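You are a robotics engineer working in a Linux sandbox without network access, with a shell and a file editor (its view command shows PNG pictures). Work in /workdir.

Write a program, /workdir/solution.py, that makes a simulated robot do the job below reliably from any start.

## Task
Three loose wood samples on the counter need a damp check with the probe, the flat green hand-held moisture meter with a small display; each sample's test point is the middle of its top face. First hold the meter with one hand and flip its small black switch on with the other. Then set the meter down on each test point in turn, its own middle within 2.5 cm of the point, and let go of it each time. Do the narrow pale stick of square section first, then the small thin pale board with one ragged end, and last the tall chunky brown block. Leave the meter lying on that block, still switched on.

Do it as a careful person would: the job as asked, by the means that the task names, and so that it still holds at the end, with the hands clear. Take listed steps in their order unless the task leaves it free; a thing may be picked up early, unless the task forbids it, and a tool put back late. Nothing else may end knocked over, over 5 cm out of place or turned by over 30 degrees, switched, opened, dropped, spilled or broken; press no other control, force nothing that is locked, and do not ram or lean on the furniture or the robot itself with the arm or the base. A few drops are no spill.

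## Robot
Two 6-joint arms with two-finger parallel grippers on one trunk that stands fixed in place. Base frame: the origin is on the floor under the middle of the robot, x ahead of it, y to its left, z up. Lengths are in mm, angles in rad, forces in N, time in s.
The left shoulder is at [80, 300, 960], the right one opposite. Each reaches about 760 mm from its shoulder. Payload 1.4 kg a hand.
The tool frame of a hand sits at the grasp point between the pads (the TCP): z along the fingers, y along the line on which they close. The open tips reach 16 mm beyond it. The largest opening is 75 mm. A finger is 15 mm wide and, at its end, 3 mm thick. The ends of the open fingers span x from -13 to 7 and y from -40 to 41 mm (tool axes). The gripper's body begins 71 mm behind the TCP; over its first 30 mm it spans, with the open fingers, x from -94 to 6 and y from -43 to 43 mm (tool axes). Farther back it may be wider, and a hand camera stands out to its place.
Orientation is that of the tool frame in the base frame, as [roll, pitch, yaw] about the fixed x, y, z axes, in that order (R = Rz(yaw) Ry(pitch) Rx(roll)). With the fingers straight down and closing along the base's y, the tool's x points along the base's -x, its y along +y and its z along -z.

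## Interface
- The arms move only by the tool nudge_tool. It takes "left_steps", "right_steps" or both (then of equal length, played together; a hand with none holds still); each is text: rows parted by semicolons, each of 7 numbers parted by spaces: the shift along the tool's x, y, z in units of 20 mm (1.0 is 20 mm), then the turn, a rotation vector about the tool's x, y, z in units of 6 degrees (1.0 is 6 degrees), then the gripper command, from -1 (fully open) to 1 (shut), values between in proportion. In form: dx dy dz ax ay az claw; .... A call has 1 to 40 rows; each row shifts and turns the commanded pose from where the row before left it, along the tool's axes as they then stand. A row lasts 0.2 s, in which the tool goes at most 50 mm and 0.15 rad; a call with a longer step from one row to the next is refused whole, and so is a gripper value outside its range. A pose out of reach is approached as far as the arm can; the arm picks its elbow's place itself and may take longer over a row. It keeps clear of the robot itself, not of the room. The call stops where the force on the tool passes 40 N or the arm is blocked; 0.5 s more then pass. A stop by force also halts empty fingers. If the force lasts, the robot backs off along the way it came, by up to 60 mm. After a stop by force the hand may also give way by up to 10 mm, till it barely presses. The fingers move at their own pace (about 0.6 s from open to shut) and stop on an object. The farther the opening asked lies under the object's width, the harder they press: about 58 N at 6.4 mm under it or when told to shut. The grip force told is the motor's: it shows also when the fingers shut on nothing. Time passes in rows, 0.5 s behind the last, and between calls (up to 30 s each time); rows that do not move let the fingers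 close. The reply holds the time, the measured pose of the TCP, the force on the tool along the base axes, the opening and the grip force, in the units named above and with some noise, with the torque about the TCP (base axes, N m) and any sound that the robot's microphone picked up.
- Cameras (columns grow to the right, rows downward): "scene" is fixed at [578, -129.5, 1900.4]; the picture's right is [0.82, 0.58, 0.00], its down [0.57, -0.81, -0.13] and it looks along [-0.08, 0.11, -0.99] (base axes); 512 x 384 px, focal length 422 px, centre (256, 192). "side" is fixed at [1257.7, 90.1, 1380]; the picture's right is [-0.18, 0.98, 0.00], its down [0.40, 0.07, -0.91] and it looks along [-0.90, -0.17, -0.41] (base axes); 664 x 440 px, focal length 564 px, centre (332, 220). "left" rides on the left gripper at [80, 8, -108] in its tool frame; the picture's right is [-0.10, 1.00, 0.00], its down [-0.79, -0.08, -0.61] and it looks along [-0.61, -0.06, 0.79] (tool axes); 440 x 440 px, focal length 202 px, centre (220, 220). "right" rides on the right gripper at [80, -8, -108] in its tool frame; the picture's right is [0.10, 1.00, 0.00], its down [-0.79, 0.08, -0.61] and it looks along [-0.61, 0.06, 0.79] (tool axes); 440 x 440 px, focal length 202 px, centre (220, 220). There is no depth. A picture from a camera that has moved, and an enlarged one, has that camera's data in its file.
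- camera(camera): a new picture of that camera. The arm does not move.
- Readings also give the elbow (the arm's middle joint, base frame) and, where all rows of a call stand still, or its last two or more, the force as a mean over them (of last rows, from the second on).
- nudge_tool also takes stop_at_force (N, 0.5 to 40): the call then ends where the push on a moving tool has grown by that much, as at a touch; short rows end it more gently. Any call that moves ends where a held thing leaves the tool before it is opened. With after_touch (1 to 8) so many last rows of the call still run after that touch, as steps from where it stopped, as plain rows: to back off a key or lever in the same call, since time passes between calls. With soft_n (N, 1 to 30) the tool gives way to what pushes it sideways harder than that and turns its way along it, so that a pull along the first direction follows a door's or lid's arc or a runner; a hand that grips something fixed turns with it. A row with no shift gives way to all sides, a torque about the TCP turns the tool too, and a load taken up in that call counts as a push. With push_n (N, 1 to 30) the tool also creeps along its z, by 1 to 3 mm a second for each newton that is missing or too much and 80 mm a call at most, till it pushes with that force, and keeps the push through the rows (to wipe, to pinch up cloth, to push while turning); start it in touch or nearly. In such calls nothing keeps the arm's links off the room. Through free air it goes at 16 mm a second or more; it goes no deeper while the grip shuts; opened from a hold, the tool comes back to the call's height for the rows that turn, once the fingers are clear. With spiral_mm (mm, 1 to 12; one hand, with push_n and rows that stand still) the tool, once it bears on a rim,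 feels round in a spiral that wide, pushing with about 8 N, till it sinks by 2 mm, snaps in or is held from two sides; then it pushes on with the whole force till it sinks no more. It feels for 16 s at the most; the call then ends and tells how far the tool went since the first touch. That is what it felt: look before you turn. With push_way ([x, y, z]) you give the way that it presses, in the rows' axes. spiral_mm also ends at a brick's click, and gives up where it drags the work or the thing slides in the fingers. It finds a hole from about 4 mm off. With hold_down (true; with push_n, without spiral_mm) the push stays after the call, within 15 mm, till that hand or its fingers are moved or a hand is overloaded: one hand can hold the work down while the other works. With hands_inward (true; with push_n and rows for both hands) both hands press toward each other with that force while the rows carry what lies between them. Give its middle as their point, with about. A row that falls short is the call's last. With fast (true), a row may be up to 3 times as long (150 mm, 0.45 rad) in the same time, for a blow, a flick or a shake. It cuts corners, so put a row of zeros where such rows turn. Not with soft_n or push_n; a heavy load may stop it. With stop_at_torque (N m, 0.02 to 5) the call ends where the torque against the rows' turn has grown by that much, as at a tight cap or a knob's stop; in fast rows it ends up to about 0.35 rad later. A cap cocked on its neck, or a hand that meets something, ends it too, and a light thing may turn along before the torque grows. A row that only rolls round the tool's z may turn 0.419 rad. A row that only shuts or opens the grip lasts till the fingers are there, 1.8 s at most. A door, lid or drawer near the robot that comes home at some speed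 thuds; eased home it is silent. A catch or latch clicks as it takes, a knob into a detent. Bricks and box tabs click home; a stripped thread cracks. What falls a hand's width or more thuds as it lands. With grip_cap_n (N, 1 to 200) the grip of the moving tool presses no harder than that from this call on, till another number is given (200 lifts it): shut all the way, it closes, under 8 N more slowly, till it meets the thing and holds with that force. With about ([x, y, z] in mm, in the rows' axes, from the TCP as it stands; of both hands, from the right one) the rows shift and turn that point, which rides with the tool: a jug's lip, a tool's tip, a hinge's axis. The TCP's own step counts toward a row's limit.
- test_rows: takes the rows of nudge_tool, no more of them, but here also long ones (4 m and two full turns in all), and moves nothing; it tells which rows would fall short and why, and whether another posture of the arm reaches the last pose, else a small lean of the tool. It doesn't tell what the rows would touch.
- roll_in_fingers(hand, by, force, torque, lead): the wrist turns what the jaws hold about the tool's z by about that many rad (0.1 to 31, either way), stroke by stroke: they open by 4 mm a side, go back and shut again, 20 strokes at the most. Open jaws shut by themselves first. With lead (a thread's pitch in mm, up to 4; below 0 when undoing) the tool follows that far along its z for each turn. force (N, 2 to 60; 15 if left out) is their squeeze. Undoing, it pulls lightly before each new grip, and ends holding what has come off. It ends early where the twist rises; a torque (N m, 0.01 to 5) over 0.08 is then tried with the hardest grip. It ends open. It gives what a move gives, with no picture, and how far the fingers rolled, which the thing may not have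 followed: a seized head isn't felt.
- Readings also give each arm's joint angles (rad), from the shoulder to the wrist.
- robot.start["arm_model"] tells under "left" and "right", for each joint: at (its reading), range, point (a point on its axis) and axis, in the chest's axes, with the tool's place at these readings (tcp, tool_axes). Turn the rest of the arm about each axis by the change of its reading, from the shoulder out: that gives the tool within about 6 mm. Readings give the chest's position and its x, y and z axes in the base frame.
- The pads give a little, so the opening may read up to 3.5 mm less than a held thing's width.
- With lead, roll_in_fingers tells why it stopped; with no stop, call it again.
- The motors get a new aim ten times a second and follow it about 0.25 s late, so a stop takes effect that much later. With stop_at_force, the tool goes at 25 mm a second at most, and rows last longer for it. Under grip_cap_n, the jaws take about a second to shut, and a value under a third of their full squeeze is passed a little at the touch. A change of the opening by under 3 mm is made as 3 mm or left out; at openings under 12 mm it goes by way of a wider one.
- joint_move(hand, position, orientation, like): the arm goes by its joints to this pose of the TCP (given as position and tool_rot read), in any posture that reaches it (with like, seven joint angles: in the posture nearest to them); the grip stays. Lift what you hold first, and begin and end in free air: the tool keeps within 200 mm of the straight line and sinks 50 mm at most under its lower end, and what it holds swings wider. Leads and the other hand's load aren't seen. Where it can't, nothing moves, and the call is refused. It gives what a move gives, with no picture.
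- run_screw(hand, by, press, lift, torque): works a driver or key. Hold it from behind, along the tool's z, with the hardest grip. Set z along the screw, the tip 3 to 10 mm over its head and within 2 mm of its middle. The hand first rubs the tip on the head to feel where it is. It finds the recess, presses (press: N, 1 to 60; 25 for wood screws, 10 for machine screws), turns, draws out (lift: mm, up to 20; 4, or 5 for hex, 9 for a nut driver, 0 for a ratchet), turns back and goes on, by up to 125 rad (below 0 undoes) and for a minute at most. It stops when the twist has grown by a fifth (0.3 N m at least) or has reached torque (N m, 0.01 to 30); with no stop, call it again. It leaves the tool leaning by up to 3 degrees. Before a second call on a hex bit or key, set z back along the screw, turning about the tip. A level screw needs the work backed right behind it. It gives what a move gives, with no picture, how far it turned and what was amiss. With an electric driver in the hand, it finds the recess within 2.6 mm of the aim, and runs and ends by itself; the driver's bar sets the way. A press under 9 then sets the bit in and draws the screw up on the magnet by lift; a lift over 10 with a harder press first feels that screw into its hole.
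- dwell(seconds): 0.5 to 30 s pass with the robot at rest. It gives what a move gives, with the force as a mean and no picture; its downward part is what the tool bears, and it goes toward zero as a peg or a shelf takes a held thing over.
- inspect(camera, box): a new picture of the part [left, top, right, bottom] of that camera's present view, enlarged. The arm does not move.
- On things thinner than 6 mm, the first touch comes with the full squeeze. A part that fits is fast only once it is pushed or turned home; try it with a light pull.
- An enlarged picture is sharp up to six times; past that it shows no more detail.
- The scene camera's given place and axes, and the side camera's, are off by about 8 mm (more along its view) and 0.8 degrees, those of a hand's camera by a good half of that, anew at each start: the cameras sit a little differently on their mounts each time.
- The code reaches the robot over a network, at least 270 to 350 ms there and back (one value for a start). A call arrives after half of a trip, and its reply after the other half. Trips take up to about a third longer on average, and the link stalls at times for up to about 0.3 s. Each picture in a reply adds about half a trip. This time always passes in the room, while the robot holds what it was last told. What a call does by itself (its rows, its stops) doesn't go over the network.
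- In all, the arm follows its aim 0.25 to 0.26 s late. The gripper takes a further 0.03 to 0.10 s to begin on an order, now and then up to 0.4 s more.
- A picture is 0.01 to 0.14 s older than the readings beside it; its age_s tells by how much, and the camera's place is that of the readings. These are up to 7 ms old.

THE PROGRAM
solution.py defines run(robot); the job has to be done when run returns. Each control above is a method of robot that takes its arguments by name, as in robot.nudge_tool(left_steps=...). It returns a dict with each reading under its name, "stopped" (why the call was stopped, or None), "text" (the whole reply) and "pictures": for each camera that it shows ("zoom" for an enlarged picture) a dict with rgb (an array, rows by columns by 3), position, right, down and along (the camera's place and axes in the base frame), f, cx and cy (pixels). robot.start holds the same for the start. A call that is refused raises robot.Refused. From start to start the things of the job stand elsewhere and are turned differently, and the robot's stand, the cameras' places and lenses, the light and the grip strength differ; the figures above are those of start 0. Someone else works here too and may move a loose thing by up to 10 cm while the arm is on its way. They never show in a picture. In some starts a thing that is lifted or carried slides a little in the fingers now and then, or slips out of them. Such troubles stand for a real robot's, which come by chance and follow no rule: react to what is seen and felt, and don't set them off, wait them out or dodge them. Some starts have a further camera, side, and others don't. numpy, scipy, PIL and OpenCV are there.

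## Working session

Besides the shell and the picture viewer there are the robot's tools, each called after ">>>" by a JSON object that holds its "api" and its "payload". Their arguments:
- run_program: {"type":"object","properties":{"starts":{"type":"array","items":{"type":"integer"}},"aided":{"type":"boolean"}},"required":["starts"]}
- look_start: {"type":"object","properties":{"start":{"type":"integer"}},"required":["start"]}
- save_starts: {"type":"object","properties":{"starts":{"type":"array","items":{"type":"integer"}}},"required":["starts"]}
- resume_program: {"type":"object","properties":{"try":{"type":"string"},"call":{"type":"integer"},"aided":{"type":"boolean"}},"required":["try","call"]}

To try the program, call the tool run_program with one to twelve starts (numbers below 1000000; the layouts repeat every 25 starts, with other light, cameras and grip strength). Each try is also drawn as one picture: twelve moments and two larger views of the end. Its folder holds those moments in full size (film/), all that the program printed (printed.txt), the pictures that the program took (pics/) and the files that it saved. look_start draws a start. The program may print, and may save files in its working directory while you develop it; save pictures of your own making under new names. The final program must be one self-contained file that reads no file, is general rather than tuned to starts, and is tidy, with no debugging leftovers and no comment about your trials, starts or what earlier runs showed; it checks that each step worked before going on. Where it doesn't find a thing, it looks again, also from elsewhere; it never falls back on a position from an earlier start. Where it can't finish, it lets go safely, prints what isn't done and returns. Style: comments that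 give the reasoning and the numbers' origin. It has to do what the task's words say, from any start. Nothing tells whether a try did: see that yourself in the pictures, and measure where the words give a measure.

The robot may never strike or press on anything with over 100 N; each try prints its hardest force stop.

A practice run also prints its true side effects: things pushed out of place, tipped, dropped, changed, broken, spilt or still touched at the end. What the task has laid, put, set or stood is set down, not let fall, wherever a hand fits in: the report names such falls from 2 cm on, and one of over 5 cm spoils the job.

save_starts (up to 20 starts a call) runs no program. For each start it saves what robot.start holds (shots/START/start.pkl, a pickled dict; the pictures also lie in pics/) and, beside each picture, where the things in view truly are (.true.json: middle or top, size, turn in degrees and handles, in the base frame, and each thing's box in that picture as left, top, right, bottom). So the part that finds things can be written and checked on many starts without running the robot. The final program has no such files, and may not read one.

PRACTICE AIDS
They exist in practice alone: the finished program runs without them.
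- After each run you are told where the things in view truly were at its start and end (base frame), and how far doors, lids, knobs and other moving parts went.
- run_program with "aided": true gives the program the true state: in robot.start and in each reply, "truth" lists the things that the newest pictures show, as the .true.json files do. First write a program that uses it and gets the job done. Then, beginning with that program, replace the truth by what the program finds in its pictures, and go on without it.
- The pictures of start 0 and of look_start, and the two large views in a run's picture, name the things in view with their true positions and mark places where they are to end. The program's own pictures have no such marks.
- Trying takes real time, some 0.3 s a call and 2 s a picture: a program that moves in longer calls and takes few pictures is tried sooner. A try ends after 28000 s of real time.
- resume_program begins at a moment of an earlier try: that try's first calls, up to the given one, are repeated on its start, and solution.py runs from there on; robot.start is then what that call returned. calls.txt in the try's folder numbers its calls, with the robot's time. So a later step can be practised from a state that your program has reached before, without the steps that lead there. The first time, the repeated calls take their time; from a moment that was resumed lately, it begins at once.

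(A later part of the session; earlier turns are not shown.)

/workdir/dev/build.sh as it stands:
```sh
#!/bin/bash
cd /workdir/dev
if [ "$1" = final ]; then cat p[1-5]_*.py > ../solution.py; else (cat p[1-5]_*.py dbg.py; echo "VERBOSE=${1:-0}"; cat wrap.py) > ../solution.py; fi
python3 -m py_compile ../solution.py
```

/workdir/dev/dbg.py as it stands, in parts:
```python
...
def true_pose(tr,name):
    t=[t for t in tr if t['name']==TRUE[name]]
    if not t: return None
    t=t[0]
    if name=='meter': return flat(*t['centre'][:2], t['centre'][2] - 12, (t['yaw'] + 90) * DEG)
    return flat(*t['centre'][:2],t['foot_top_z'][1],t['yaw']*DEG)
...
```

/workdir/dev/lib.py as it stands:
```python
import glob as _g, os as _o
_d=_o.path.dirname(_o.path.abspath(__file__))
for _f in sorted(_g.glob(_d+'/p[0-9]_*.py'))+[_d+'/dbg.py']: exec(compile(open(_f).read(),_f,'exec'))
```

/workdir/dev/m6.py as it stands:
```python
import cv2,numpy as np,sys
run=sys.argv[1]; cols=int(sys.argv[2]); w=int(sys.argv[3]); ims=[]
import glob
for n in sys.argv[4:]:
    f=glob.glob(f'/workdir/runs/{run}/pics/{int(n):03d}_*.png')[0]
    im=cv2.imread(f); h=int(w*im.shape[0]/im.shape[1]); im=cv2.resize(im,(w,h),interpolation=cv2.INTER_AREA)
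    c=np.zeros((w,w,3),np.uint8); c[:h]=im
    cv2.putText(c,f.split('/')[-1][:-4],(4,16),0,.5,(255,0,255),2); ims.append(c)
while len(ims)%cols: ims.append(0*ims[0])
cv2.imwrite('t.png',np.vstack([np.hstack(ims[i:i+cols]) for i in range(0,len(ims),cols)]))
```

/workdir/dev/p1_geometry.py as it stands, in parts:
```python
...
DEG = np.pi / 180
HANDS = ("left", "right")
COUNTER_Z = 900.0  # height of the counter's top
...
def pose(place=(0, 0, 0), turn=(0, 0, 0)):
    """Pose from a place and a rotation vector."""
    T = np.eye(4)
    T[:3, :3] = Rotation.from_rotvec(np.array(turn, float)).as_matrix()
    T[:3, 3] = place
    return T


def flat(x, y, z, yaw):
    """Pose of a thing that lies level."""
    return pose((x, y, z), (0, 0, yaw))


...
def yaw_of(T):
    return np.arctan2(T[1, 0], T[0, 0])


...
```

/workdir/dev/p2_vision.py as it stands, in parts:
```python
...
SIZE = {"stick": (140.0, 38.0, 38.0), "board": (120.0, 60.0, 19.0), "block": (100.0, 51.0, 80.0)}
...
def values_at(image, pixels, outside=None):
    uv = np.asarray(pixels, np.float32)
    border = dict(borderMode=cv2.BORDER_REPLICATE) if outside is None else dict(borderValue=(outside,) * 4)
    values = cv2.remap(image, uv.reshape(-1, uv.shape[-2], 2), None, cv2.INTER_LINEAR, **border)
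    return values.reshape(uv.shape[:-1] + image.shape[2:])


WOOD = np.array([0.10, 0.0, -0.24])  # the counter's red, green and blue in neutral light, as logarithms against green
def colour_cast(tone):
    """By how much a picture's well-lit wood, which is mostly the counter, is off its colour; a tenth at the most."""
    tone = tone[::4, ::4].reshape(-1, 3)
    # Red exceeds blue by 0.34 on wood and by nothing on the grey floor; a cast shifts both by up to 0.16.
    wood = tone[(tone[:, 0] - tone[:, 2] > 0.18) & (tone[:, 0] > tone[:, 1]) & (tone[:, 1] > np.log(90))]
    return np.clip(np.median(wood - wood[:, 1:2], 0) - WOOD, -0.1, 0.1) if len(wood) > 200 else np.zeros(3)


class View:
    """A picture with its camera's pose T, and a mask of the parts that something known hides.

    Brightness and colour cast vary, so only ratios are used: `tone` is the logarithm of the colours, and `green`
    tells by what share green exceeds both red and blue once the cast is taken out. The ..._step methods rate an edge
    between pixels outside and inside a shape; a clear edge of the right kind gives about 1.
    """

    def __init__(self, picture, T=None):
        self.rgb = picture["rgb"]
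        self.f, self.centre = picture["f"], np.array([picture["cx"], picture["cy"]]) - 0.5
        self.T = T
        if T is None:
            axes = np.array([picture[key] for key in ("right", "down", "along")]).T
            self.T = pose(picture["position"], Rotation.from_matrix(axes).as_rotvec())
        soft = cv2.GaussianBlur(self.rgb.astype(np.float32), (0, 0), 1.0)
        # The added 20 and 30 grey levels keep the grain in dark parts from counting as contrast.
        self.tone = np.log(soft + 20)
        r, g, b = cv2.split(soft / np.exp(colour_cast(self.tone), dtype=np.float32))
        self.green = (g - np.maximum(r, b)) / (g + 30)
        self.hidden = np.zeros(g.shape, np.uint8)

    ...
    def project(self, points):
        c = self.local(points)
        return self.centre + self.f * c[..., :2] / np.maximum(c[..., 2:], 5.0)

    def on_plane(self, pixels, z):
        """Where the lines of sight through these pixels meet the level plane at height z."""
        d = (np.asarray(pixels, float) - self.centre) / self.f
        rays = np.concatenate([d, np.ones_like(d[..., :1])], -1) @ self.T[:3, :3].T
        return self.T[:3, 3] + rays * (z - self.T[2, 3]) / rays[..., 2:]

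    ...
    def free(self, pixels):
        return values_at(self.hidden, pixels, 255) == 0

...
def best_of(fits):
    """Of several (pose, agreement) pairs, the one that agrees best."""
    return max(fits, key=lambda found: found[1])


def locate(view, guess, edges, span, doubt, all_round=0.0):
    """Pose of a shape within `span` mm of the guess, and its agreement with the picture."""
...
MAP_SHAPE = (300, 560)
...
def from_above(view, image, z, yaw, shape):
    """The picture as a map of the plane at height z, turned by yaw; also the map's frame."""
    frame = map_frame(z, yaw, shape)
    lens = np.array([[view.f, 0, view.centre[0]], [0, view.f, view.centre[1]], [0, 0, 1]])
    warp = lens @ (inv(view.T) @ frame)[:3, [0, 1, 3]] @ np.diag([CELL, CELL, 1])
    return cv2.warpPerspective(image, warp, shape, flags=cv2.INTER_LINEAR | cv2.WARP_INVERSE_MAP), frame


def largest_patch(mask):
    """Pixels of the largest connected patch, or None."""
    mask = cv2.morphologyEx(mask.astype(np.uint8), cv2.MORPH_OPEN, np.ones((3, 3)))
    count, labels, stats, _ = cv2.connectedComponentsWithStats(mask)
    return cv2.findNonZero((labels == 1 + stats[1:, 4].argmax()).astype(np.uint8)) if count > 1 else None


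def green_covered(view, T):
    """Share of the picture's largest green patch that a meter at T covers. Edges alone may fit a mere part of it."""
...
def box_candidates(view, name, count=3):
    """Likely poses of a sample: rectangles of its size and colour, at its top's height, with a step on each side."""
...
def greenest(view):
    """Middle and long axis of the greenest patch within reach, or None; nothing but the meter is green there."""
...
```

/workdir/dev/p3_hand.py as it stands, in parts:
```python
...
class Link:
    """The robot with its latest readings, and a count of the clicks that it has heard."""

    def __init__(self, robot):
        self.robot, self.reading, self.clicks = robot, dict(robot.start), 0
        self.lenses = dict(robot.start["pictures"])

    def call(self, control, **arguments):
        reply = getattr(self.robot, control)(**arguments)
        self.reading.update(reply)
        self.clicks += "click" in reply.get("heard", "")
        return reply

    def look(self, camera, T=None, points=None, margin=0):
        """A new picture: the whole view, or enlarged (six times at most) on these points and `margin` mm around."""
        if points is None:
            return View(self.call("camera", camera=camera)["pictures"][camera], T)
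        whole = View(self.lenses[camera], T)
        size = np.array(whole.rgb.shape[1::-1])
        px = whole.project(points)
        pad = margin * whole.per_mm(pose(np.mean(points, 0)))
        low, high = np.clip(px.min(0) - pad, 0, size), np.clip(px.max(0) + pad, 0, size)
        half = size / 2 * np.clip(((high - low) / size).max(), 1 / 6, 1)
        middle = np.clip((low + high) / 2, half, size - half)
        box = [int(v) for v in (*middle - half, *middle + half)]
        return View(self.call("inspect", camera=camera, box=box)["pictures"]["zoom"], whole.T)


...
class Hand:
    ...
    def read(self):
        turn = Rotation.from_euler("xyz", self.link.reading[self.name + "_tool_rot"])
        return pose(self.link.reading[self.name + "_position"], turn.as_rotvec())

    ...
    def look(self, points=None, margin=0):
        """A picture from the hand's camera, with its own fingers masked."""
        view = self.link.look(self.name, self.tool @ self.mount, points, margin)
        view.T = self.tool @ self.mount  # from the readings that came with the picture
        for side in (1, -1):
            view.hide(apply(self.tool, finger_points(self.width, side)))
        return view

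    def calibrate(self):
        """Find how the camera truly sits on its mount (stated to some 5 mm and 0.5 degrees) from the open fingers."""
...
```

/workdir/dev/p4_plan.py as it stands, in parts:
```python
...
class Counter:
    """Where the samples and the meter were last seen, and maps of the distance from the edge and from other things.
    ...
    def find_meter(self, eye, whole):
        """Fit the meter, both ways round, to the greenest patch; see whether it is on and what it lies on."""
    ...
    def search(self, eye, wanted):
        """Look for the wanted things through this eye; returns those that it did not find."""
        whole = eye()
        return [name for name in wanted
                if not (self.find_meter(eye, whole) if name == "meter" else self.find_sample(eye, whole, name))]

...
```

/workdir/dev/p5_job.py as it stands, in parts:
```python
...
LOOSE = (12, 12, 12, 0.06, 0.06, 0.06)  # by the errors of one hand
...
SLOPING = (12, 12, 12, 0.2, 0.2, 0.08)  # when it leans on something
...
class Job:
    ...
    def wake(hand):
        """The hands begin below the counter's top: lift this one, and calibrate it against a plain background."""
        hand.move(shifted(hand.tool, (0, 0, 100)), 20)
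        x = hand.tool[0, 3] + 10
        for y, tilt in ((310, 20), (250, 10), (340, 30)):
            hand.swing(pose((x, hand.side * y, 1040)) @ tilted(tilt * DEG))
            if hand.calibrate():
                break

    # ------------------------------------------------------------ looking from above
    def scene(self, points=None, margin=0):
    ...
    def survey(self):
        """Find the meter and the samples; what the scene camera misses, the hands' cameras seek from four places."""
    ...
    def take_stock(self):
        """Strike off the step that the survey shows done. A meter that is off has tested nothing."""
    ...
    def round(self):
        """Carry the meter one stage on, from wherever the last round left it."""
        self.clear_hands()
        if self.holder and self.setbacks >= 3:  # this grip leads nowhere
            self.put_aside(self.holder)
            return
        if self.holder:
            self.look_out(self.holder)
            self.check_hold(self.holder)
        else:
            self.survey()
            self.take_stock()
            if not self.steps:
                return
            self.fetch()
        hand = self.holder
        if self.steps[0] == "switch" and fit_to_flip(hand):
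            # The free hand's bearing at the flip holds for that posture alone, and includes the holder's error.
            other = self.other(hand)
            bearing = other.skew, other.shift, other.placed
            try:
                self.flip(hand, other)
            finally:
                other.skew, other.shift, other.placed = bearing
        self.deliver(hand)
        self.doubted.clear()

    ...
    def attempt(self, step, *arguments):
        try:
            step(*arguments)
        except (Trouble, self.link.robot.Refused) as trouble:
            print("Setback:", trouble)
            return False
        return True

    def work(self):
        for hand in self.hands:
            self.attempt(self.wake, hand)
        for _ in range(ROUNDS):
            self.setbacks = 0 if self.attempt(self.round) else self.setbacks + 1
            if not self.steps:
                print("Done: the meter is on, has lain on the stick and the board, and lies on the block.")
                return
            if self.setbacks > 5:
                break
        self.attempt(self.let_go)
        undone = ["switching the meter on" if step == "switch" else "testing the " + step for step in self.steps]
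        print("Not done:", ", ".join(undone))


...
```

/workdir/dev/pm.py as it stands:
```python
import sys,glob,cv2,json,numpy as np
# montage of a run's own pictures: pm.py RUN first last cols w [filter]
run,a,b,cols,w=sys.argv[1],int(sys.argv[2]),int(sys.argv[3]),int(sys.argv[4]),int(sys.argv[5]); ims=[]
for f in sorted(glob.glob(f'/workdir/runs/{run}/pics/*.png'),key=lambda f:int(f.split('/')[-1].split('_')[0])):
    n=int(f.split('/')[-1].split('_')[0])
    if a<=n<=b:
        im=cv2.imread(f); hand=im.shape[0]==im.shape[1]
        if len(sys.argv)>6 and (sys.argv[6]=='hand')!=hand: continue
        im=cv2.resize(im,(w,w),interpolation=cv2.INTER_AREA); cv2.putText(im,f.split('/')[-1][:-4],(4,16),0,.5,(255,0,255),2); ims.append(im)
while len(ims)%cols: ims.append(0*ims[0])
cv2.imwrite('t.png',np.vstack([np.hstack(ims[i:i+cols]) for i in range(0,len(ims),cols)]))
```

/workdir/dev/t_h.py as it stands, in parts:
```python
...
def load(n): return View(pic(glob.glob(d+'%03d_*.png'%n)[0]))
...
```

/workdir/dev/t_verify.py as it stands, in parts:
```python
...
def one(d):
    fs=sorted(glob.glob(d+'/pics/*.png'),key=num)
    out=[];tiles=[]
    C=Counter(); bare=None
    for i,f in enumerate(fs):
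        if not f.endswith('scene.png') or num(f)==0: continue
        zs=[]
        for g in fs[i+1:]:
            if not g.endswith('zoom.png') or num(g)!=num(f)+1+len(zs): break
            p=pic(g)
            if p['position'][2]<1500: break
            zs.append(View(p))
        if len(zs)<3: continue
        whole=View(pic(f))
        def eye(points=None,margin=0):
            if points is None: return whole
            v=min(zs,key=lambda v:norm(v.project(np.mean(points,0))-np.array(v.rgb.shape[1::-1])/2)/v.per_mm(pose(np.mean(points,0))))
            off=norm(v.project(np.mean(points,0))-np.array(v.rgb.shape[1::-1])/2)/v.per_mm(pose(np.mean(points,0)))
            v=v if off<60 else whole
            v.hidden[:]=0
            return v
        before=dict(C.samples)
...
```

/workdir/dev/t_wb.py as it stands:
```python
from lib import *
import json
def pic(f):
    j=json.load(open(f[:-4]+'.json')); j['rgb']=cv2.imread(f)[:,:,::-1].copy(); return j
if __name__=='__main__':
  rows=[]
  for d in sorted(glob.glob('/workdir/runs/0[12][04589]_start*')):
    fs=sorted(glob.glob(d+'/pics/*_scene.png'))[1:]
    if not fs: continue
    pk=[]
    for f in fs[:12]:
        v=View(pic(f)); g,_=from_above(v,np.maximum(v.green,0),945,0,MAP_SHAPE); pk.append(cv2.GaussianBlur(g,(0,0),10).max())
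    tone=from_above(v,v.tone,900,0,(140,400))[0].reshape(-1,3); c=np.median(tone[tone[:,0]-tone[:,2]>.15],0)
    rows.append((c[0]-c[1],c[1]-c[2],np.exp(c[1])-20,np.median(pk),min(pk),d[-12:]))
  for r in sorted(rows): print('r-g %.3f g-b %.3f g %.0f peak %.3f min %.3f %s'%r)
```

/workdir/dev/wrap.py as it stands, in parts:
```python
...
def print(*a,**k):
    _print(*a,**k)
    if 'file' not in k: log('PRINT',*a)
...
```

```bash
cd /workdir/dev; mkdir -p old/v026; cp p[1-5]_*.py old/v026/; python3 - <<'E'
s=open('p2_vision.py').read()
s=s.replace('''    """By how much a picture's well-lit wood, which is mostly the counter, is off its colour; a tenth at the most."""
    tone = tone[::4, ::4].reshape(-1, 3)
    # Red exceeds blue by 0.34 on wood and by nothing on the grey floor; a cast shifts both by up to 0.16.
''','''    """By how much the local light puts a picture's well-lit wood off its colour; a tenth at the most."""
    tone = tone[::4, ::4].reshape(-1, 3)
    # Halfway between wood, where red exceeds blue by 0.34, and the grey floor.
''')
s=s.replace('''    Brightness and colour cast vary, so only ratios are used: `tone` is the logarithm of the colours, and `green`
    tells by what share green exceeds both red and blue once the cast is taken out. The ..._step methods rate an edge
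    between pixels outside and inside a shape; a clear edge of the right kind gives about 1.
    """

    def __init__(self, picture, T=None):
''','''    Brightness and colour cast vary, so only ratios are used: `tone` is the logarithm of the colours after the camera's
    `gains`, and `green` tells by what share green exceeds both red and blue. The ..._step methods rate an edge
    between pixels outside and inside a shape; a clear edge of the right kind gives about 1.
    """

    def __init__(self, picture, T=None, gains=(1, 1, 1)):
''')
s=s.replace("soft = cv2.GaussianBlur(self.rgb.astype(np.float32), (0, 0), 1.0)","soft = cv2.GaussianBlur(self.rgb * np.float32(gains), (0, 0), 1.0)")
s=s.replace('''def largest_patch(mask):''','''def white_balance(view):
    """Gains for red, green and blue that give the counter its true colour.

    Whatever the camera's cast, the counter is the warmest large surface within reach: of the well-lit points there,
    those that rank from 60 to 90 % in warmth lie on it, and the block and the orange tools come above.
    """
    tone = from_above(view, view.tone, COUNTER_Z, 0, MAP_SHAPE)[0].reshape(-1, 3)
    tone = tone[tone[:, 1] > np.percentile(tone[:, 1], 95) - 0.7]  # at least half as bright as the brightest
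    warmth = tone[:, 0] - tone[:, 2]
    low, high = np.percentile(warmth, (60, 90))
    wood = tone[(warmth >= low) & (warmth <= high)]
    return np.exp(WOOD - np.median(wood - wood[:, 1:2], 0))


def largest_patch(mask):''')
open('p2_vision.py','w').write(s)
s=open('p3_hand.py').read()
s=s.replace('''    """The robot with its latest readings, and a count of the clicks that it has heard."""
''','''    """The robot with its latest readings, its cameras' colour gains, and a count of the clicks that it has heard."""
''')
s=s.replace('''        self.lenses = dict(robot.start["pictures"])
''','''        self.lenses = dict(robot.start["pictures"])
        self.gains = {camera: np.ones(3) for camera in self.lenses}
''')
s=s.replace('''["pictures"][camera], T)
''','''["pictures"][camera], T, self.gains[camera])
''')
s=s.replace('''["pictures"]["zoom"], whole.T)
''','''["pictures"]["zoom"], whole.T, self.gains[camera])

    def balance(self, camera):
        """Take out the colour cast of a camera that now faces the counter."""
        self.gains[camera] *= white_balance(self.look(camera))
''')
open('p3_hand.py','w').write(s)
s=open('p5_job.py').read()
s=s.replace('''            if hand.calibrate():
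                break
''','''            if hand.calibrate():
                break
        hand.link.balance(hand.name)
''')
s=s.replace('''    def work(self):
        for hand in self.hands:
            self.attempt(self.wake, hand)
''','''    def work(self):
        self.attempt(self.link.balance, "scene")
        for hand in self.hands:
            self.attempt(self.wake, hand)
''')
open('p5_job.py','w').write(s)
E
grep -n "View(" p*.py dbg.py | cut -c1-140; grep -n "\.rgb" p*.py | cut -c1-140
```

```text
p3_hand.py:47:            return View(self.call("camera", camera=camera)["pictures"][camera], T, self.gains[camera])
p3_hand.py:48:        whole = View(self.lenses[camera], T)
p3_hand.py:56:        return View(self.call("inspect", camera=camera, box=box)["pictures"]["zoom"], whole.T, self.gains[camera])
p3_hand.py:111:        self.mount = inv(self.aim) @ View(link.lenses[name]).T
p5_job.py:253:        view = View(self.link.lenses[hand.name])
p2_vision.py:62:        self.rgb = picture["rgb"]
p2_vision.py:68:        soft = cv2.GaussianBlur(self.rgb * np.float32(gains), (0, 0), 1.0)
p3_hand.py:49:        size = np.array(whole.rgb.shape[1::-1])
```

>>> {"api": "save_starts", "payload": {"starts": [1020,1021,1022,1023,1024,1025,1026,1027,1028,1029,1030,1031,1032,1033,1034,1035,1036,1037,1038,1039]}}

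```text
shots/1020: start.pkl, pics/000_scene.true.json, pics/000_right.true.json, pics/000_left.true.json, pics/000_side.true.json
shots/1021: start.pkl, pics/000_scene.true.json, pics/000_right.true.json, pics/000_left.true.json, pics/000_side.true.json
shots/1022: start.pkl, pics/000_scene.true.json, pics/000_right.true.json, pics/000_left.true.json, pics/000_side.true.json
shots/1023: start.pkl, pics/000_scene.true.json, pics/000_right.true.json, pics/000_left.true.json, pics/000_side.true.json
shots/1024: start.pkl, pics/000_scene.true.json, pics/000_right.true.json, pics/000_left.true.json, pics/000_side.true.json
shots/1025: start.pkl, pics/000_scene.true.json, pics/000_right.true.json, pics/000_left.true.json, pics/000_side.true.json
shots/1026: start.pkl, pics/000_scene.true.json, pics/000_right.true.json, pics/000_left.true.json, pics/000_side.true.json
shots/1027: start.pkl, pics/000_scene.true.json, pics/000_right.true.json, pics/000_left.true.json, pics/000_side.true.json
shots/1028: start.pkl, pics/000_scene.true.json, pics/000_right.true.json, pics/000_left.true.json, pics/000_side.true.json
shots/1029: start.pkl, pics/000_scene.true.json, pics/000_right.true.json, pics/000_left.true.json, pics/000_side.true.json
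shots/1030: start.pkl, pics/000_scene.true.json, pics/000_right.true.json, pics/000_left.true.json, pics/000_side.true.json
shots/1031: start.pkl, pics/000_scene.true.json, pics/000_right.true.json, pics/000_left.true.json, pics/000_side.true.json
shots/1032: start.pkl, pics/000_scene.true.json, pics/000_right.true.json, pics/000_left.true.json, pics/000_side.true.json
shots/1033: start.pkl, pics/000_scene.true.json, pics/000_right.true.json, pics/000_left.true.json, pics/000_side.true.json
shots/1034: start.pkl, pics/000_scene.true.json, pics/000_right.true.json, pics/000_left.true.json, pics/000_side.true.json
shots/1035: start.pkl, pics/000_scene.true.json, pics/000_right.true.json, pics/000_left.true.json, pics/000_side.true.json
shots/1036: start.pkl, pics/000_scene.true.json, pics/000_right.true.json, pics/000_left.true.json, pics/000_side.true.json
shots/1037: start.pkl, pics/000_scene.true.json, pics/000_right.true.json, pics/000_left.true.json, pics/000_side.true.json
shots/1038: start.pkl, pics/000_scene.true.json, pics/000_right.true.json, pics/000_left.true.json, pics/000_side.true.json
shots/1039: start.pkl, pics/000_scene.true.json, pics/000_right.true.json, pics/000_left.true.json, pics/000_side.true.json
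```

>>> {"api": "save_starts", "payload": {"starts": [1040,1041,1042,1043,1044,1045,1046,1047,1048,1049,1050,1051,1052,1053,1054,1055,1056,1057,1058,1059]}}

```text
shots/1040: start.pkl, pics/000_scene.true.json, pics/000_right.true.json, pics/000_left.true.json, pics/000_side.true.json
shots/1041: start.pkl, pics/000_scene.true.json, pics/000_right.true.json, pics/000_left.true.json, pics/000_side.true.json
shots/1042: start.pkl, pics/000_scene.true.json, pics/000_right.true.json, pics/000_left.true.json, pics/000_side.true.json
shots/1043: start.pkl, pics/000_scene.true.json, pics/000_right.true.json, pics/000_left.true.json, pics/000_side.true.json
shots/1044: start.pkl, pics/000_scene.true.json, pics/000_right.true.json, pics/000_left.true.json, pics/000_side.true.json
shots/1045: start.pkl, pics/000_scene.true.json, pics/000_right.true.json, pics/000_left.true.json, pics/000_side.true.json
shots/1046: start.pkl, pics/000_scene.true.json, pics/000_right.true.json, pics/000_left.true.json, pics/000_side.true.json
shots/1047: start.pkl, pics/000_scene.true.json, pics/000_right.true.json, pics/000_left.true.json, pics/000_side.true.json
shots/1048: start.pkl, pics/000_scene.true.json, pics/000_right.true.json, pics/000_left.true.json, pics/000_side.true.json
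shots/1049: start.pkl, pics/000_scene.true.json, pics/000_right.true.json, pics/000_left.true.json, pics/000_side.true.json
shots/1050: start.pkl, pics/000_scene.true.json, pics/000_right.true.json, pics/000_left.true.json, pics/000_side.true.json
shots/1051: start.pkl, pics/000_scene.true.json, pics/000_right.true.json, pics/000_left.true.json, pics/000_side.true.json
shots/1052: start.pkl, pics/000_scene.true.json, pics/000_right.true.json, pics/000_left.true.json, pics/000_side.true.json
shots/1053: start.pkl, pics/000_scene.true.json, pics/000_right.true.json, pics/000_left.true.json, pics/000_side.true.json
shots/1054: start.pkl, pics/000_scene.true.json, pics/000_right.true.json, pics/000_left.true.json, pics/000_side.true.json
shots/1055: start.pkl, pics/000_scene.true.json, pics/000_right.true.json, pics/000_left.true.json, pics/000_side.true.json
shots/1056: start.pkl, pics/000_scene.true.json, pics/000_right.true.json, pics/000_left.true.json, pics/000_side.true.json
shots/1057: start.pkl, pics/000_scene.true.json, pics/000_right.true.json, pics/000_left.true.json, pics/000_side.true.json
shots/1058: start.pkl, pics/000_scene.true.json, pics/000_right.true.json, pics/000_left.true.json, pics/000_side.true.json
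shots/1059: start.pkl, pics/000_scene.true.json, pics/000_right.true.json, pics/000_left.true.json, pics/000_side.true.json
```

```bash
cd /workdir/dev; cat > t_c2.py <<'E'
from t_wb import *
from multiprocessing import Pool
np.set_printoptions(precision=2,suppress=True,linewidth=200)
def ref(v):
    g=np.dstack([*np.mgrid[570:720:6.,-300:380:6.],np.full((25,114),COUNTER_Z)])
    px=v.project(g); t=values_at(v.tone,px)[v.free(px)]
    return np.median(t-t[:,1:2],0)-WOOD, np.exp(np.median(t[:,1]))-20
def one(f):
    p=pic(f); raw=View(p); g=white_balance(raw); v=View(p,None,g)
    out=dict(f=f,g=g,raw=ref(raw)[0],res=ref(v)[0],bright=ref(raw)[1])
    green,frame=from_above(v,np.maximum(v.green,0),945,0,MAP_SHAPE); out['peak']=cv2.GaussianBlur(green,(0,0),10).max()
    tf=f[:-4]+'.true.json'
    if '/shots/' in f:
        tr=json.load(open(tf)); tr=tr if isinstance(tr,list) else tr['things']
        try:
            M=true_pose(tr,'meter'); m=greenest(v); out['meter']=norm((m-M)[:2,3]) if m is not None else 999
        except Exception: pass
        for name in SIZE:
            try: T=true_pose(tr,name)
            except Exception: continue
            c=[norm((B-T)[:2,3]) for B in box_candidates(v,name)]
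            out[name]=next((i for i,d in enumerate(c) if d<45),9)
    return out
if __name__=='__main__':
    fs={}
    for f in glob.glob('/workdir/runs/0*/pics/000_scene.png')+glob.glob('/workdir/shots/*/pics/000_scene.png'):
        fs[int(f.split('/')[-3].split('start')[-1])]=f
    R=Pool(2).map(one,list(fs.values())); pickle.dump(R,open('c2.pkl','wb'))
    nm=lambda r:r['f'].split('/')[-3]
    res=np.array([r['res'] for r in R]); print(len(R),'residual mean',res.mean(0),'sd',res.std(0),'max',np.abs(res).max(0))
    for r in sorted(R,key=lambda r:-np.abs(r['raw']).max())[:5]: print(nm(r),'raw',r['raw'],'gains',r['g'],'res',r['res'],'peak %.3f'%r['peak'])
    print('lowest peaks',[(nm(r),round(float(r['peak']),3)) for r in sorted(R,key=lambda r:r['peak'])[:5]])
    print('brightness',np.percentile([r['bright'] for r in R],[0,2,50,98,100]))
    print('meter err',[(nm(r),int(r['meter'])) for r in sorted(R,key=lambda r:-r.get('meter',0))[:6]])
    for name in SIZE: print(name,np.bincount([r[name] for r in R if name in r]),[nm(r) for r in R if r.get(name,0)>0])
E
time python3 t_c2.py
```

```text
138 residual mean [-0.    0.    0.01] sd [0. 0. 0.] max [0.02 0.   0.02]
026_start216 raw [-0.16  0.    0.13] gains [1.17 1.   0.88] res [-0.02  0.    0.02] peak 0.087
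020_start108 raw [ 0.11  0.   -0.05] gains [0.89 1.   1.06] res [0.01 0.   0.  ] peak 0.101
026_start217 raw [-0.02  0.    0.11] gains [1.02 1.   0.91] res [-0.01  0.    0.02] peak 0.084
025_start206 raw [ 0.1   0.   -0.07] gains [0.91 1.   1.08] res [ 0.01  0.   -0.  ] peak 0.090
1014 raw [-0.05  0.    0.1 ] gains [1.05 1.   0.91] res [-0.01  0.    0.02] peak 0.108
lowest peaks [('1057', 0.077), ('1021', 0.079), ('1012', 0.081), ('026_start212', 0.082), ('1008', 0.083)]
brightness [130.7  145.91 176.79 213.59 218.45]
meter err [('5', 49), ('7', 42), ('1039', 37), ('1038', 37), ('1046', 36), ('16', 34)]
stick [77  4  0  0  0  0  0  0  0  4] ['19', '10', '16', '1016', '1056', '1047', '1041', '1010']
board [85] []
block [83  1  0  0  0  0  0  0  0  1] ['1030', '1010']
real	1m34.104s
user	2m59.423s
sys	0m3.256s
```

```bash
cd /workdir/dev; cat > t_c3.py <<'E'
from t_wb import *
np.set_printoptions(precision=2,suppress=True,linewidth=200)
ims=[]
for n,name in [(19,'stick'),(10,'stick'),(16,'stick'),(1016,'stick'),(1056,'stick'),(1047,'stick'),(1041,'stick'),(1010,'stick'),(1030,'block'),(1010,'block')]:
    f=f'/workdir/shots/{n}/pics/000_scene.png'; v=View(pic(f)); tr=json.load(open(f[:-4]+'.true.json')); tr=tr if isinstance(tr,list) else tr['things']
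    c=v.project(true_pose(tr,name)[:3,3]); im=cv2.resize(cv2.getRectSubPix(cv2.imread(f),(100,100),tuple(map(float,c))),(150,150))
    cv2.putText(im,f'{n} {name}',(2,12),0,.45,(255,0,255),1); ims.append(im)
cv2.imwrite('t.png',np.hstack(ims))
# whole hand pictures: gains from each, for one camera in one start they should agree
for d in sorted(glob.glob('/workdir/runs/0*_start*')):
    for h in HANDS:
        fs=[f for f in sorted(glob.glob(d+f'/pics/*_{h}.png')) if '/000_' not in f]
        if fs:
            G=np.array([white_balance(View(pic(f))) for f in fs[:8]]); print(d[-12:],h,len(fs),'median',np.median(G,0),'spread',np.ptp(G,axis=0))
E
python3 t_c3.py | tail -20
sed -i 's/zs.append(View(p))/zs.append(View(p,None,G))/; s/whole=View(pic(f))/whole=View(pic(f),None,G)/; s/    C=Counter(); bare=None/    C=Counter(); G=white_balance(View(pic(d+"\/pics\/000_scene.png")))/' t_verify.py
python3 - <<'E'
import t_verify
print(t_verify.one('/workdir/runs/026_start216')[0])
E
```

```text
020_start108 left 13 median [0.94 1.   1.  ] spread [0.   0.   0.01]
020_start108 right 12 median [0.95 1.   1.05] spread [0.   0.   0.01]
020_start109 left 8 median [0.94 1.   1.02] spread [0.   0.   0.01]
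020_start109 right 8 median [0.98 1.   1.  ] spread [0.   0.   0.01]
s/022_start0 left 2 median [1.   1.   0.95] spread [0.   0.   0.01]
s/022_start0 right 2 median [0.99 1.   0.97] spread [0. 0. 0.]
/022_start12 left 2 median [0.93 1.   1.04] spread [0. 0. 0.]
/022_start12 right 2 median [0.97 1.   1.02] spread [0. 0. 0.]
s/022_start3 left 2 median [0.96 1.   1.02] spread [0.   0.   0.01]
s/022_start3 right 2 median [0.98 1.   1.  ] spread [0. 0. 0.]
s/022_start6 left 2 median [1.02 1.   0.98] spread [0. 0. 0.]
s/022_start6 right 2 median [1.04 1.   0.99] spread [0. 0. 0.]
s/022_start9 left 2 median [0.93 1.   1.  ] spread [0. 0. 0.]
s/022_start9 right 2 median [0.98 1.   0.99] spread [0. 0. 0.]
024_start161 left 2 median [0.97 1.   0.99] spread [0. 0. 0.]
024_start161 right 1 median [0.92 1.   1.04] spread [0. 0. 0.]
025_start206 left 12 median [0.91 1.   1.07] spread [0.   0.   0.01]
025_start206 right 7 median [0.88 1.   1.09] spread [0.   0.   0.01]
026_start216 left 26 median [1.01 1.   0.97] spread [0. 0. 0.]
026_start216 right 5 median [1.02 1.   0.94] spread [0. 0. 0.]
216  11:counter ? | 34:counter ? | 90:counter off | 192:stick 2mm on | 261:board 2mm on | 318:board 5mm on | 345:board 5mm on | 369:board 5mm on | 431:board 7mm on | 491:board 4mm on | 549:board 5mm on | 613:board 5mm on | 639:board 5mm on | 705:counter on | 748:? | 784:? | 846:counter on | 862:counter on | 878:counter on | 894:counter on | 910:counter on | 926:counter on
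```

View /workdir/dev/t.png

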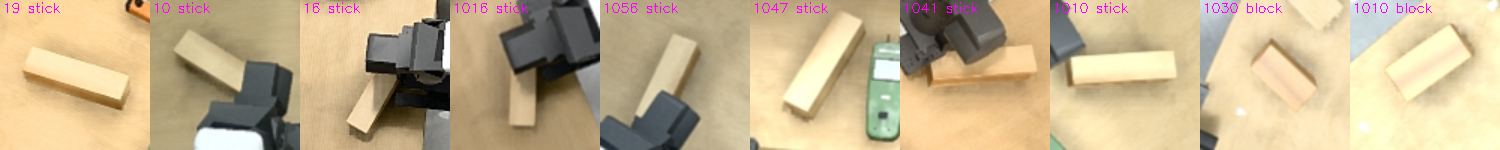

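```bash
cd /workdir/dev; ls ../runs/026_start216/pics | grep png | awk -F_ '$1>=862 && $1<=878' | tr '\n' ' '; echo; ls ../runs/026_start217/pics | grep png | awk -F_ '$1>=145 && $1<=232' | tr '\n' ' '; python3 m6.py 026_start216 6 250 863 868 869 872 874 890 2>/dev/null || python3 pm.py 026_start216 863 877 6 250
```

```text
862_scene.png 863_zoom.png 864_zoom.png 865_zoom.png 866_zoom.png 868_left.png 869_zoom.png 871_scene.png 872_zoom.png 873_scene.png 875_zoom.png 878_scene.png 
147_zoom.png 148_zoom.png 149_zoom.png 150_zoom.png 151_zoom.png 153_zoom.png 154_zoom.png 155_zoom.png 156_zoom.png 157_zoom.png 158_scene.png 159_zoom.png 160_zoom.png 161_zoom.png 165_scene.png 166_zoom.png 167_zoom.png 168_zoom.png 169_zoom.png 171_zoom.png 172_zoom.png 173_zoom.png 174_zoom.png 177_zoom.png 178_zoom.png 179_zoom.png 180_zoom.png 182_zoom.png 183_zoom.png 184_zoom.png 185_zoom.png 192_zoom.png 193_zoom.png 205_scene.png 206_zoom.png 207_zoom.png 208_zoom.png 209_zoom.png 210_scene.png 212_zoom.png 213_zoom.png 214_zoom.png 216_zoom.png 219_zoom.png 221_zoom.png 223_zoom.png 226_zoom.png 232_scene.png 
```

View /workdir/dev/t.png

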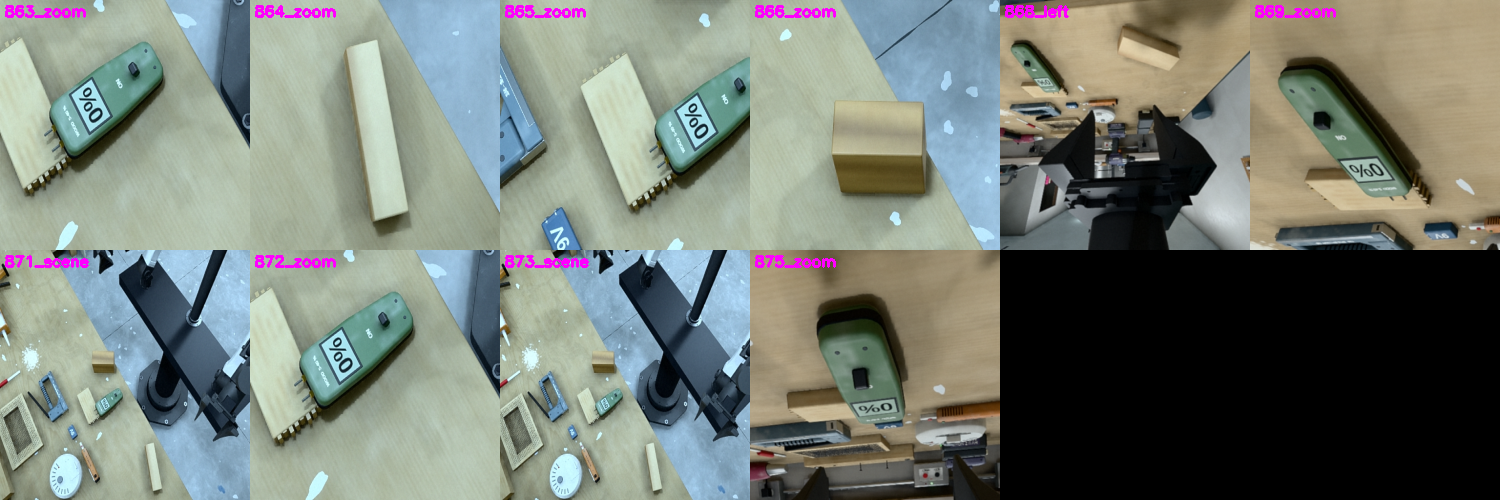

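```bash
cd /workdir/dev; cat > t_l.py <<'E'
from t_wb import *
np.set_printoptions(precision=2,suppress=True,linewidth=200)
d='/workdir/runs/026_start216/pics/'
G=white_balance(View(pic(d+'000_scene.png')))
def load(n,g=(1,1,1)): return View(pic(glob.glob(d+'%03d_*.png'%n)[0]),None,g)
def eye_for(w,zs,g):
    whole=load(w,g); zs=[load(z,g) for z in zs]
    def eye(points=None,margin=0):
        if points is None: return whole
        v=min(zs,key=lambda v:norm(v.project(np.mean(points,0))-np.array(v.rgb.shape[1::-1])/2)); v.hidden[:]=0
        return v
    return eye
def show(T): return T[:3,3].round(), Rotation.from_matrix(T[:3,:3]).as_euler('xyz',degrees=True).round()
C=Counter(); e=eye_for(862,[863,864,865,866],G); print(C.search(e,['meter',*SIZE])); print(C.search(e,['meter',*SIZE]),show(C.meter),{k:v[:3,3].round() for k,v in C.samples.items()})
M1=C.meter.copy(); e=eye_for(868,[869],(1,1,1)); print(C.find_meter(e,e()),show(C.meter)); M2=C.meter
for meter in (M1,M2):
    view=load(875); span=45
    seen,agree=locate(view,meter,meter_edges,span,LOOSE); print('plain',round(agree,2),show(seen))
    level = flat(*meter[:3, 3], yaw_of(meter))
    slopes = [(0, 0), (0, 15), (0, -15), (0, 30), (0, -30), (22, 0), (-22, 0), (45, 0), (-45, 0)]
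    guesses = [level @ pose(turn=(roll * DEG, pitch * DEG, 0)) for roll, pitch in slopes]
    s,a=best_of(locate(view, T, meter_edges, span, SLOPING) for T in guesses); print('sloped',round(a,2),show(s),'covered',round(green_covered(view,s),2),'off',norm((s-meter)[:2,3]).round())
E
python3 t_l.py; python3 m6.py 026_start217 6 250 151 157 185 193 206 233
```

```text
[]
[] (array([552.,  49., 911.]), array([ 0., -9., -1.])) {'stick': array([519., 337., 938.]), 'board': array([630.,   1., 919.]), 'block': array([484., -84., 980.])}
True (array([549.,  49., 900.]), array([ 0.,  0., -1.]))
plain 0.81 (array([559.,  51., 898.]), array([-1., -8., -0.]))
sloped 0.82 (array([559.,  51., 898.]), array([-1., -8., -0.])) covered 1.0 off 7.0
plain 0.52 (array([567.,  51., 902.]), array([ 0., -1., -2.]))
sloped 0.82 (array([559.,  51., 898.]), array([-1., -8., -0.])) covered 1.0 off 10.0
```

View /workdir/dev/t.png

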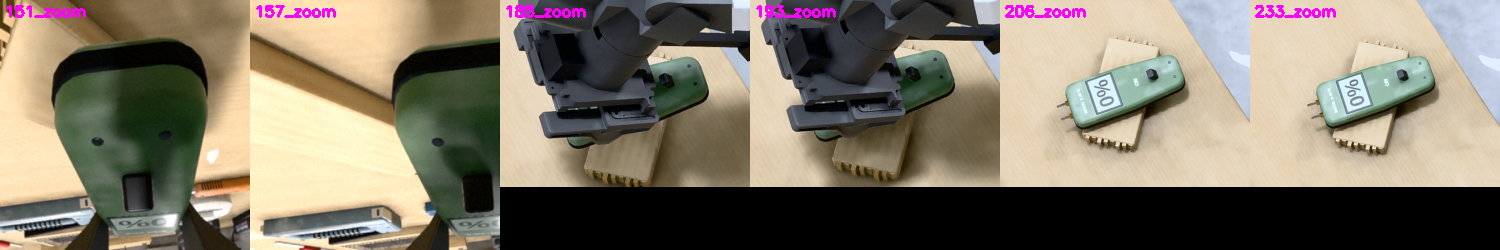

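```bash
cd /workdir/dev; sed -n '/^class Hand/,/    def points/p' p3_hand.py | head -120
```

```text
class Hand:
    """One arm with its gripper and camera.

    `aim` is the commanded pose and read() the one from the motors. `tool` is where the hand is believed to be: the
    reading, turned by `skew` and moved by `shift`; `placed` tells whether a sighting has set those two yet. `went`
    holds, from -1 to 1, the side on which each joint's friction is taken up. `mount` is the camera's pose in the
    tool's frame, and `held` the meter's while the hand holds it.
    """

    def __init__(self, link, name):
        self.link, self.name, self.side = link, name, 1 if name == "left" else -1
        self.aim, self.went, self.claw = self.read(), np.zeros(6), -1.0
        self.skew, self.shift = np.eye(4), np.zeros(3)
        self.mount = inv(self.aim) @ View(link.lenses[name]).T
        self.held, self.placed = None, False

    def read(self):
        turn = Rotation.from_euler("xyz", self.link.reading[self.name + "_tool_rot"])
        return pose(self.link.reading[self.name + "_position"], turn.as_rotvec())

    @property
    def width(self):
        return self.link.reading[self.name + "_gripper_width"]

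    @property
    def tool(self):
        return shifted(self.read() @ self.skew, self.shift)

    def as_read(self, T):
        return shifted(T, -self.shift) @ inv(self.skew)

    def joints(self, T):
        return joints_for(self.name, self.as_read(np.asarray(T)))[0]

    def slack(self, T):
        return slack(self.name, self.as_read(np.asarray(T)))

    def points(self, width=None):
```

```bash
cd /workdir/dev; grep -n "\.shift\b" p*.py | cut -c1-170; sed -n '/    def points/,/    def look/p' p3_hand.py | head -75; python3 - <<'E'
# where did the hand's reading stand at the first look, against the meter's true place?
from t_wb import *
np.set_printoptions(precision=1,suppress=True)
d='/workdir/runs/026_start216/pics/'
for n in sorted(glob.glob(d+'*_zoom.png')):
    k=int(n.split('/')[-1][:3]); p=json.load(open(n[:-4]+'.json'))
    if k>835 and p['position'][2]<1500:
        v=View(pic(n)); h,w=v.rgb.shape[:2]
        print(k,np.array(p['position']),'f %.0f'%v.f,'zoom centre at z=920:',v.on_plane([w/2,h/2],920))
E
```

```text
p3_hand.py:110:        self.skew, self.shift = np.eye(4), np.zeros(3)
p3_hand.py:124:        return shifted(self.read() @ self.skew, self.shift)
p3_hand.py:127:        return shifted(T, -self.shift) @ inv(self.skew)
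p3_hand.py:169:        return [shifted(tool_at(self.name, a + (b - a) * s) @ self.skew, self.shift) for s in np.arange(1, n + 1) / n]
p3_hand.py:210:        elbow = self.link.reading[self.name + "_elbow"] + self.shift
p3_hand.py:245:        self.shift = self.shift + (known - self.tool @ in_hand)[:3, 3]
p5_job.py:170:            hand.shift = hand.shift + view.on_plane(view.project(seen), believed[2]) - believed
p5_job.py:196:            self.other(hand).shift = hand.shift.copy()
p5_job.py:487:            bearing = other.skew, other.shift, other.placed
p5_job.py:491:                other.skew, other.shift, other.placed = bearing
    def points(self, width=None):
        width = self.width if width is None else width
        return np.vstack([finger_points(width, 1), finger_points(width, -1), BODY_POINTS, camera_points(self.side)])

    def rows(self, aims):
        """The text for nudge_tool, in its units of 20 mm and 6 degrees."""
        steps = [inv(a) @ b for a, b in zip([self.aim] + aims, aims)]
        rows = [(*T[:3, 3] / 20, *rotvec(T) / (6 * DEG), self.claw) for T in steps]
        return ";".join(" ".join("%.4f" % value for value in row) for row in rows)

    def command(self, aims):
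        drive({self: aims})

    def follow(self, joint_path):
        """Go through these joint angles, aiming ahead by the present sag and by each joint's friction."""
        now = self.joints(self.tool)
        lag = joints_for(self.name, self.aim)[0] - now
        sag = lag - self.went * LAG
        went, aims = self.went, []
        for q, step in zip(joint_path, np.diff(np.vstack([now, joint_path]), axis=0)):
            # A joint that has less than 0.004 rad (1 to 2 mm at the tool) to go is only partly wound up for it.
            went = went + np.minimum(np.abs(step) / 0.004, 1) * (np.sign(step) - went)
            aims.append(tool_at(self.name, q + sag + went * LAG))
        self.command(aims)
        # A joint that moved has its friction taken up that way; one that stuck has it somewhere between.
        moved = self.joints(self.tool) - now
        taken_up = (joints_for(self.name, self.aim)[0] - self.joints(self.tool) - lag) / LAG
        self.went = np.where(np.abs(moved) > 0.004, went if len(aims) > 2 else np.sign(moved),
                             np.clip(self.went + taken_up, -0.8, 0.8))

    def arc(self, start, goal, step):
        """Poses on the way that turns all joints evenly; unlike a straight line, it stays within their ranges."""
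        a, b = self.joints(start), self.joints(goal)
        n = max(rows_needed(start, goal, step), int(np.abs(b - a).max() / (0.005 * step)) + 1)
        return [shifted(tool_at(self.name, a + (b - a) * s) @ self.skew, self.shift) for s in np.arange(1, n + 1) / n]

    def swing(self, goal):
        """Go by an arc through free air."""
        self.follow(self.joints(self.arc(self.tool, goal, 20)))

    def move(self, goal, step):
        """Go in a straight line, `step` mm to a row."""
        if self.slack(goal) < 0.5:
            raise Trouble("the %s hand cannot reach that far" % self.name)
        self.follow(self.joints(between(self.tool, goal, rows_needed(self.tool, goal, step))))

    def settle(self, goal, within=1.5, tries=5):
        """Go slowly, and correct until the reading is `within` mm and a degree of the goal.

        The joints stick and slip, so that one can hunt round the goal for ever: each try allows half a mm more.
        """
        for k in range(tries):
            left = inv(self.tool) @ goal
            if norm(left[:3, 3]) < within + 0.5 * k and angle(left) < 1 * DEG:
                break
            self.move(goal, 6)
            # Its sag aside, a free hand stays within 20 mm of its aim. One that lags more bears on something.
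            x, y, z = (self.aim - self.read())[:3, 3]
            if norm((x, y, min(z, 0))) > 26:
                self.command([self.read()])
                raise Trouble("something is in the %s hand's way" % self.name)

    def wound(self, force, point):
        """How far the joints' aims must run ahead for the hand to press with `force` at `point`."""
        q, local = self.joints(self.tool), apply(inv(self.tool), [point])
        # The point's way in mm for 0.001 rad of a joint is that joint's lever in m.
        levers = [apply(tool_at(self.name, q + step) - tool_at(self.name, q), local)[0] for step in 0.001 * np.eye(6)]
        return np.array(levers) @ force / STIFFNESS

    def jaws(self, width):
        self.claw = 1 - 2 * width / OPEN
        self.command([self.aim] * 2)

    def cover_from_afar(self, view, margin):
        """Mask this hand and its arm (65 mm round the links' axes) in the scene camera's picture."""
853 [ 331.4  280.4 1166.4] f 537 zoom centre at z=920: [520.8  88.5 920. ]
859 [ 338.3   91.2 1002.8] f 434 zoom centre at z=920: [518.6  60.9 920. ]
869 [ 331.3  282.1 1165.1] f 537 zoom centre at z=920: [521.1  87.9 920. ]
875 [ 337.8   91.4 1004.3] f 439 zoom centre at z=920: [519.4  61.4 920. ]
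885 [ 330.9  281.1 1166.9] f 537 zoom centre at z=920: [520.5  86.8 920. ]
891 [ 338.4   89.3 1006. ] f 424 zoom centre at z=920: [516.7  62.8 920. ]
901 [ 330.9  282.1 1167.4] f 537 zoom centre at z=920: [521.   88.6 920. ]
907 [ 336.9   89.1 1003.2] f 437 zoom centre at z=920: [517.1  62.8 920. ]
917 [ 331.   280.7 1166.3] f 537 zoom centre at z=920: [520.9  88.2 920. ]
923 [ 337.    90.2 1004.6] f 434 zoom centre at z=920: [517.6  62.4 920. ]
933 [ 331.4  280.4 1166.2] f 533 zoom centre at z=920: [521.2  88.9 920. ]
939 [ 337.6   92.2 1003.1] f 439 zoom centre at z=920: [517.7  63.  920. ]
```

```bash
cd /workdir/dev; python3 - <<'E'
s=open('p3_hand.py').read()
s=s.replace('''        self.skew, self.shift = np.eye(4), np.zeros(3)
        self.mount = inv(self.aim) @ View(link.lenses[name]).T
        self.held, self.placed = None, False

''','''        self.mount, self.held = inv(self.aim) @ View(link.lenses[name]).T, None
        self.forget_bearing()

    def forget_bearing(self):
        self.skew, self.shift, self.placed = np.eye(4), np.zeros(3), False

''')
open('p3_hand.py','w').write(s)
s=open('p5_job.py').read()
s=s.replace('''        else:
            self.survey()
            self.take_stock()
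''','''        else:
            if self.setbacks >= 2:  # a false sighting may have spoilt a bearing: begin again from the bare readings
                for hand in self.hands:
                    hand.forget_bearing()
            self.survey()
            self.take_stock()
''')
open('p5_job.py','w').write(s)
E
grep -n "def camera\|def inspect\|lib\.\w* *=" mock.py | cut -c1-150; timeout 280 python3 mock.py 10 12 0 2>&1 | tail -4 | cut -c1-160; timeout 280 python3 mock.py 3 9 1 2>&1 | tail -8 | cut -c1-200; ./build.sh final; awk 'length>120' ../solution.py | wc -l; diff old/final_026.py ../solution.py | grep -c '^[<>]'; cp ../solution.py old/final_027.py
```

```text
22:    def camera(s,camera): return s.reply(pictures={camera:s.start['pictures'][camera]})
23:    def inspect(s,camera,box): return s.reply(pictures={'zoom':s.start['pictures'][camera]})
64:lib.locate=mlocate
65:lib.greenest=lambda v: None if w.ch(.1) else flat(*w.M[:3,3],yaw_of(w.M)+np.pi*(w.rng.random()<.5))
66:lib.box_candidates=lambda v,n: [] if w.ch(.1) else [w.c.samples[n]]
67:lib.shows_digits=lambda v,T: w.on and not w.ch(.2)
68:lib.lever_lean=lambda v,T: w.on-.5
69:lib.green_covered=lambda v,T: 1
70:lib.shown=lambda *a: np.array([1.])
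76:lib.print=lambda *a: w.events.append('['+' '.join(map(str,a)).replace('Setback: ','')[:int(sys.argv[4]) if len(sys.argv)>4 else 18]+']')
10 79 8s on stick board block [Done: the meter is]
11 97 9s counter on stick board block [Done: the meter is]
3 131 10s counter [the arm was stoppe] [the switch did not] on stick board block [Done: the meter is]
4 123 9s counter on moved block [the block is not w] stick [the meter is not w] SLIP [the arm was stoppe] board block [Done: the meter is]
5 114 11s on counter [the arm was stoppe] stick SLIP [the arm was stoppe] board moved stick [the stick is not w] block [Done: the meter is]
6 97 10s on stick board block [Done: the meter is]
7 108 8s [the free hand's ca] on stick board block [Done: the meter is]
8 104 14s [the block is not w] on stick [the block is not w] board [the meter is not w] block [Done: the meter is]
0
50
```

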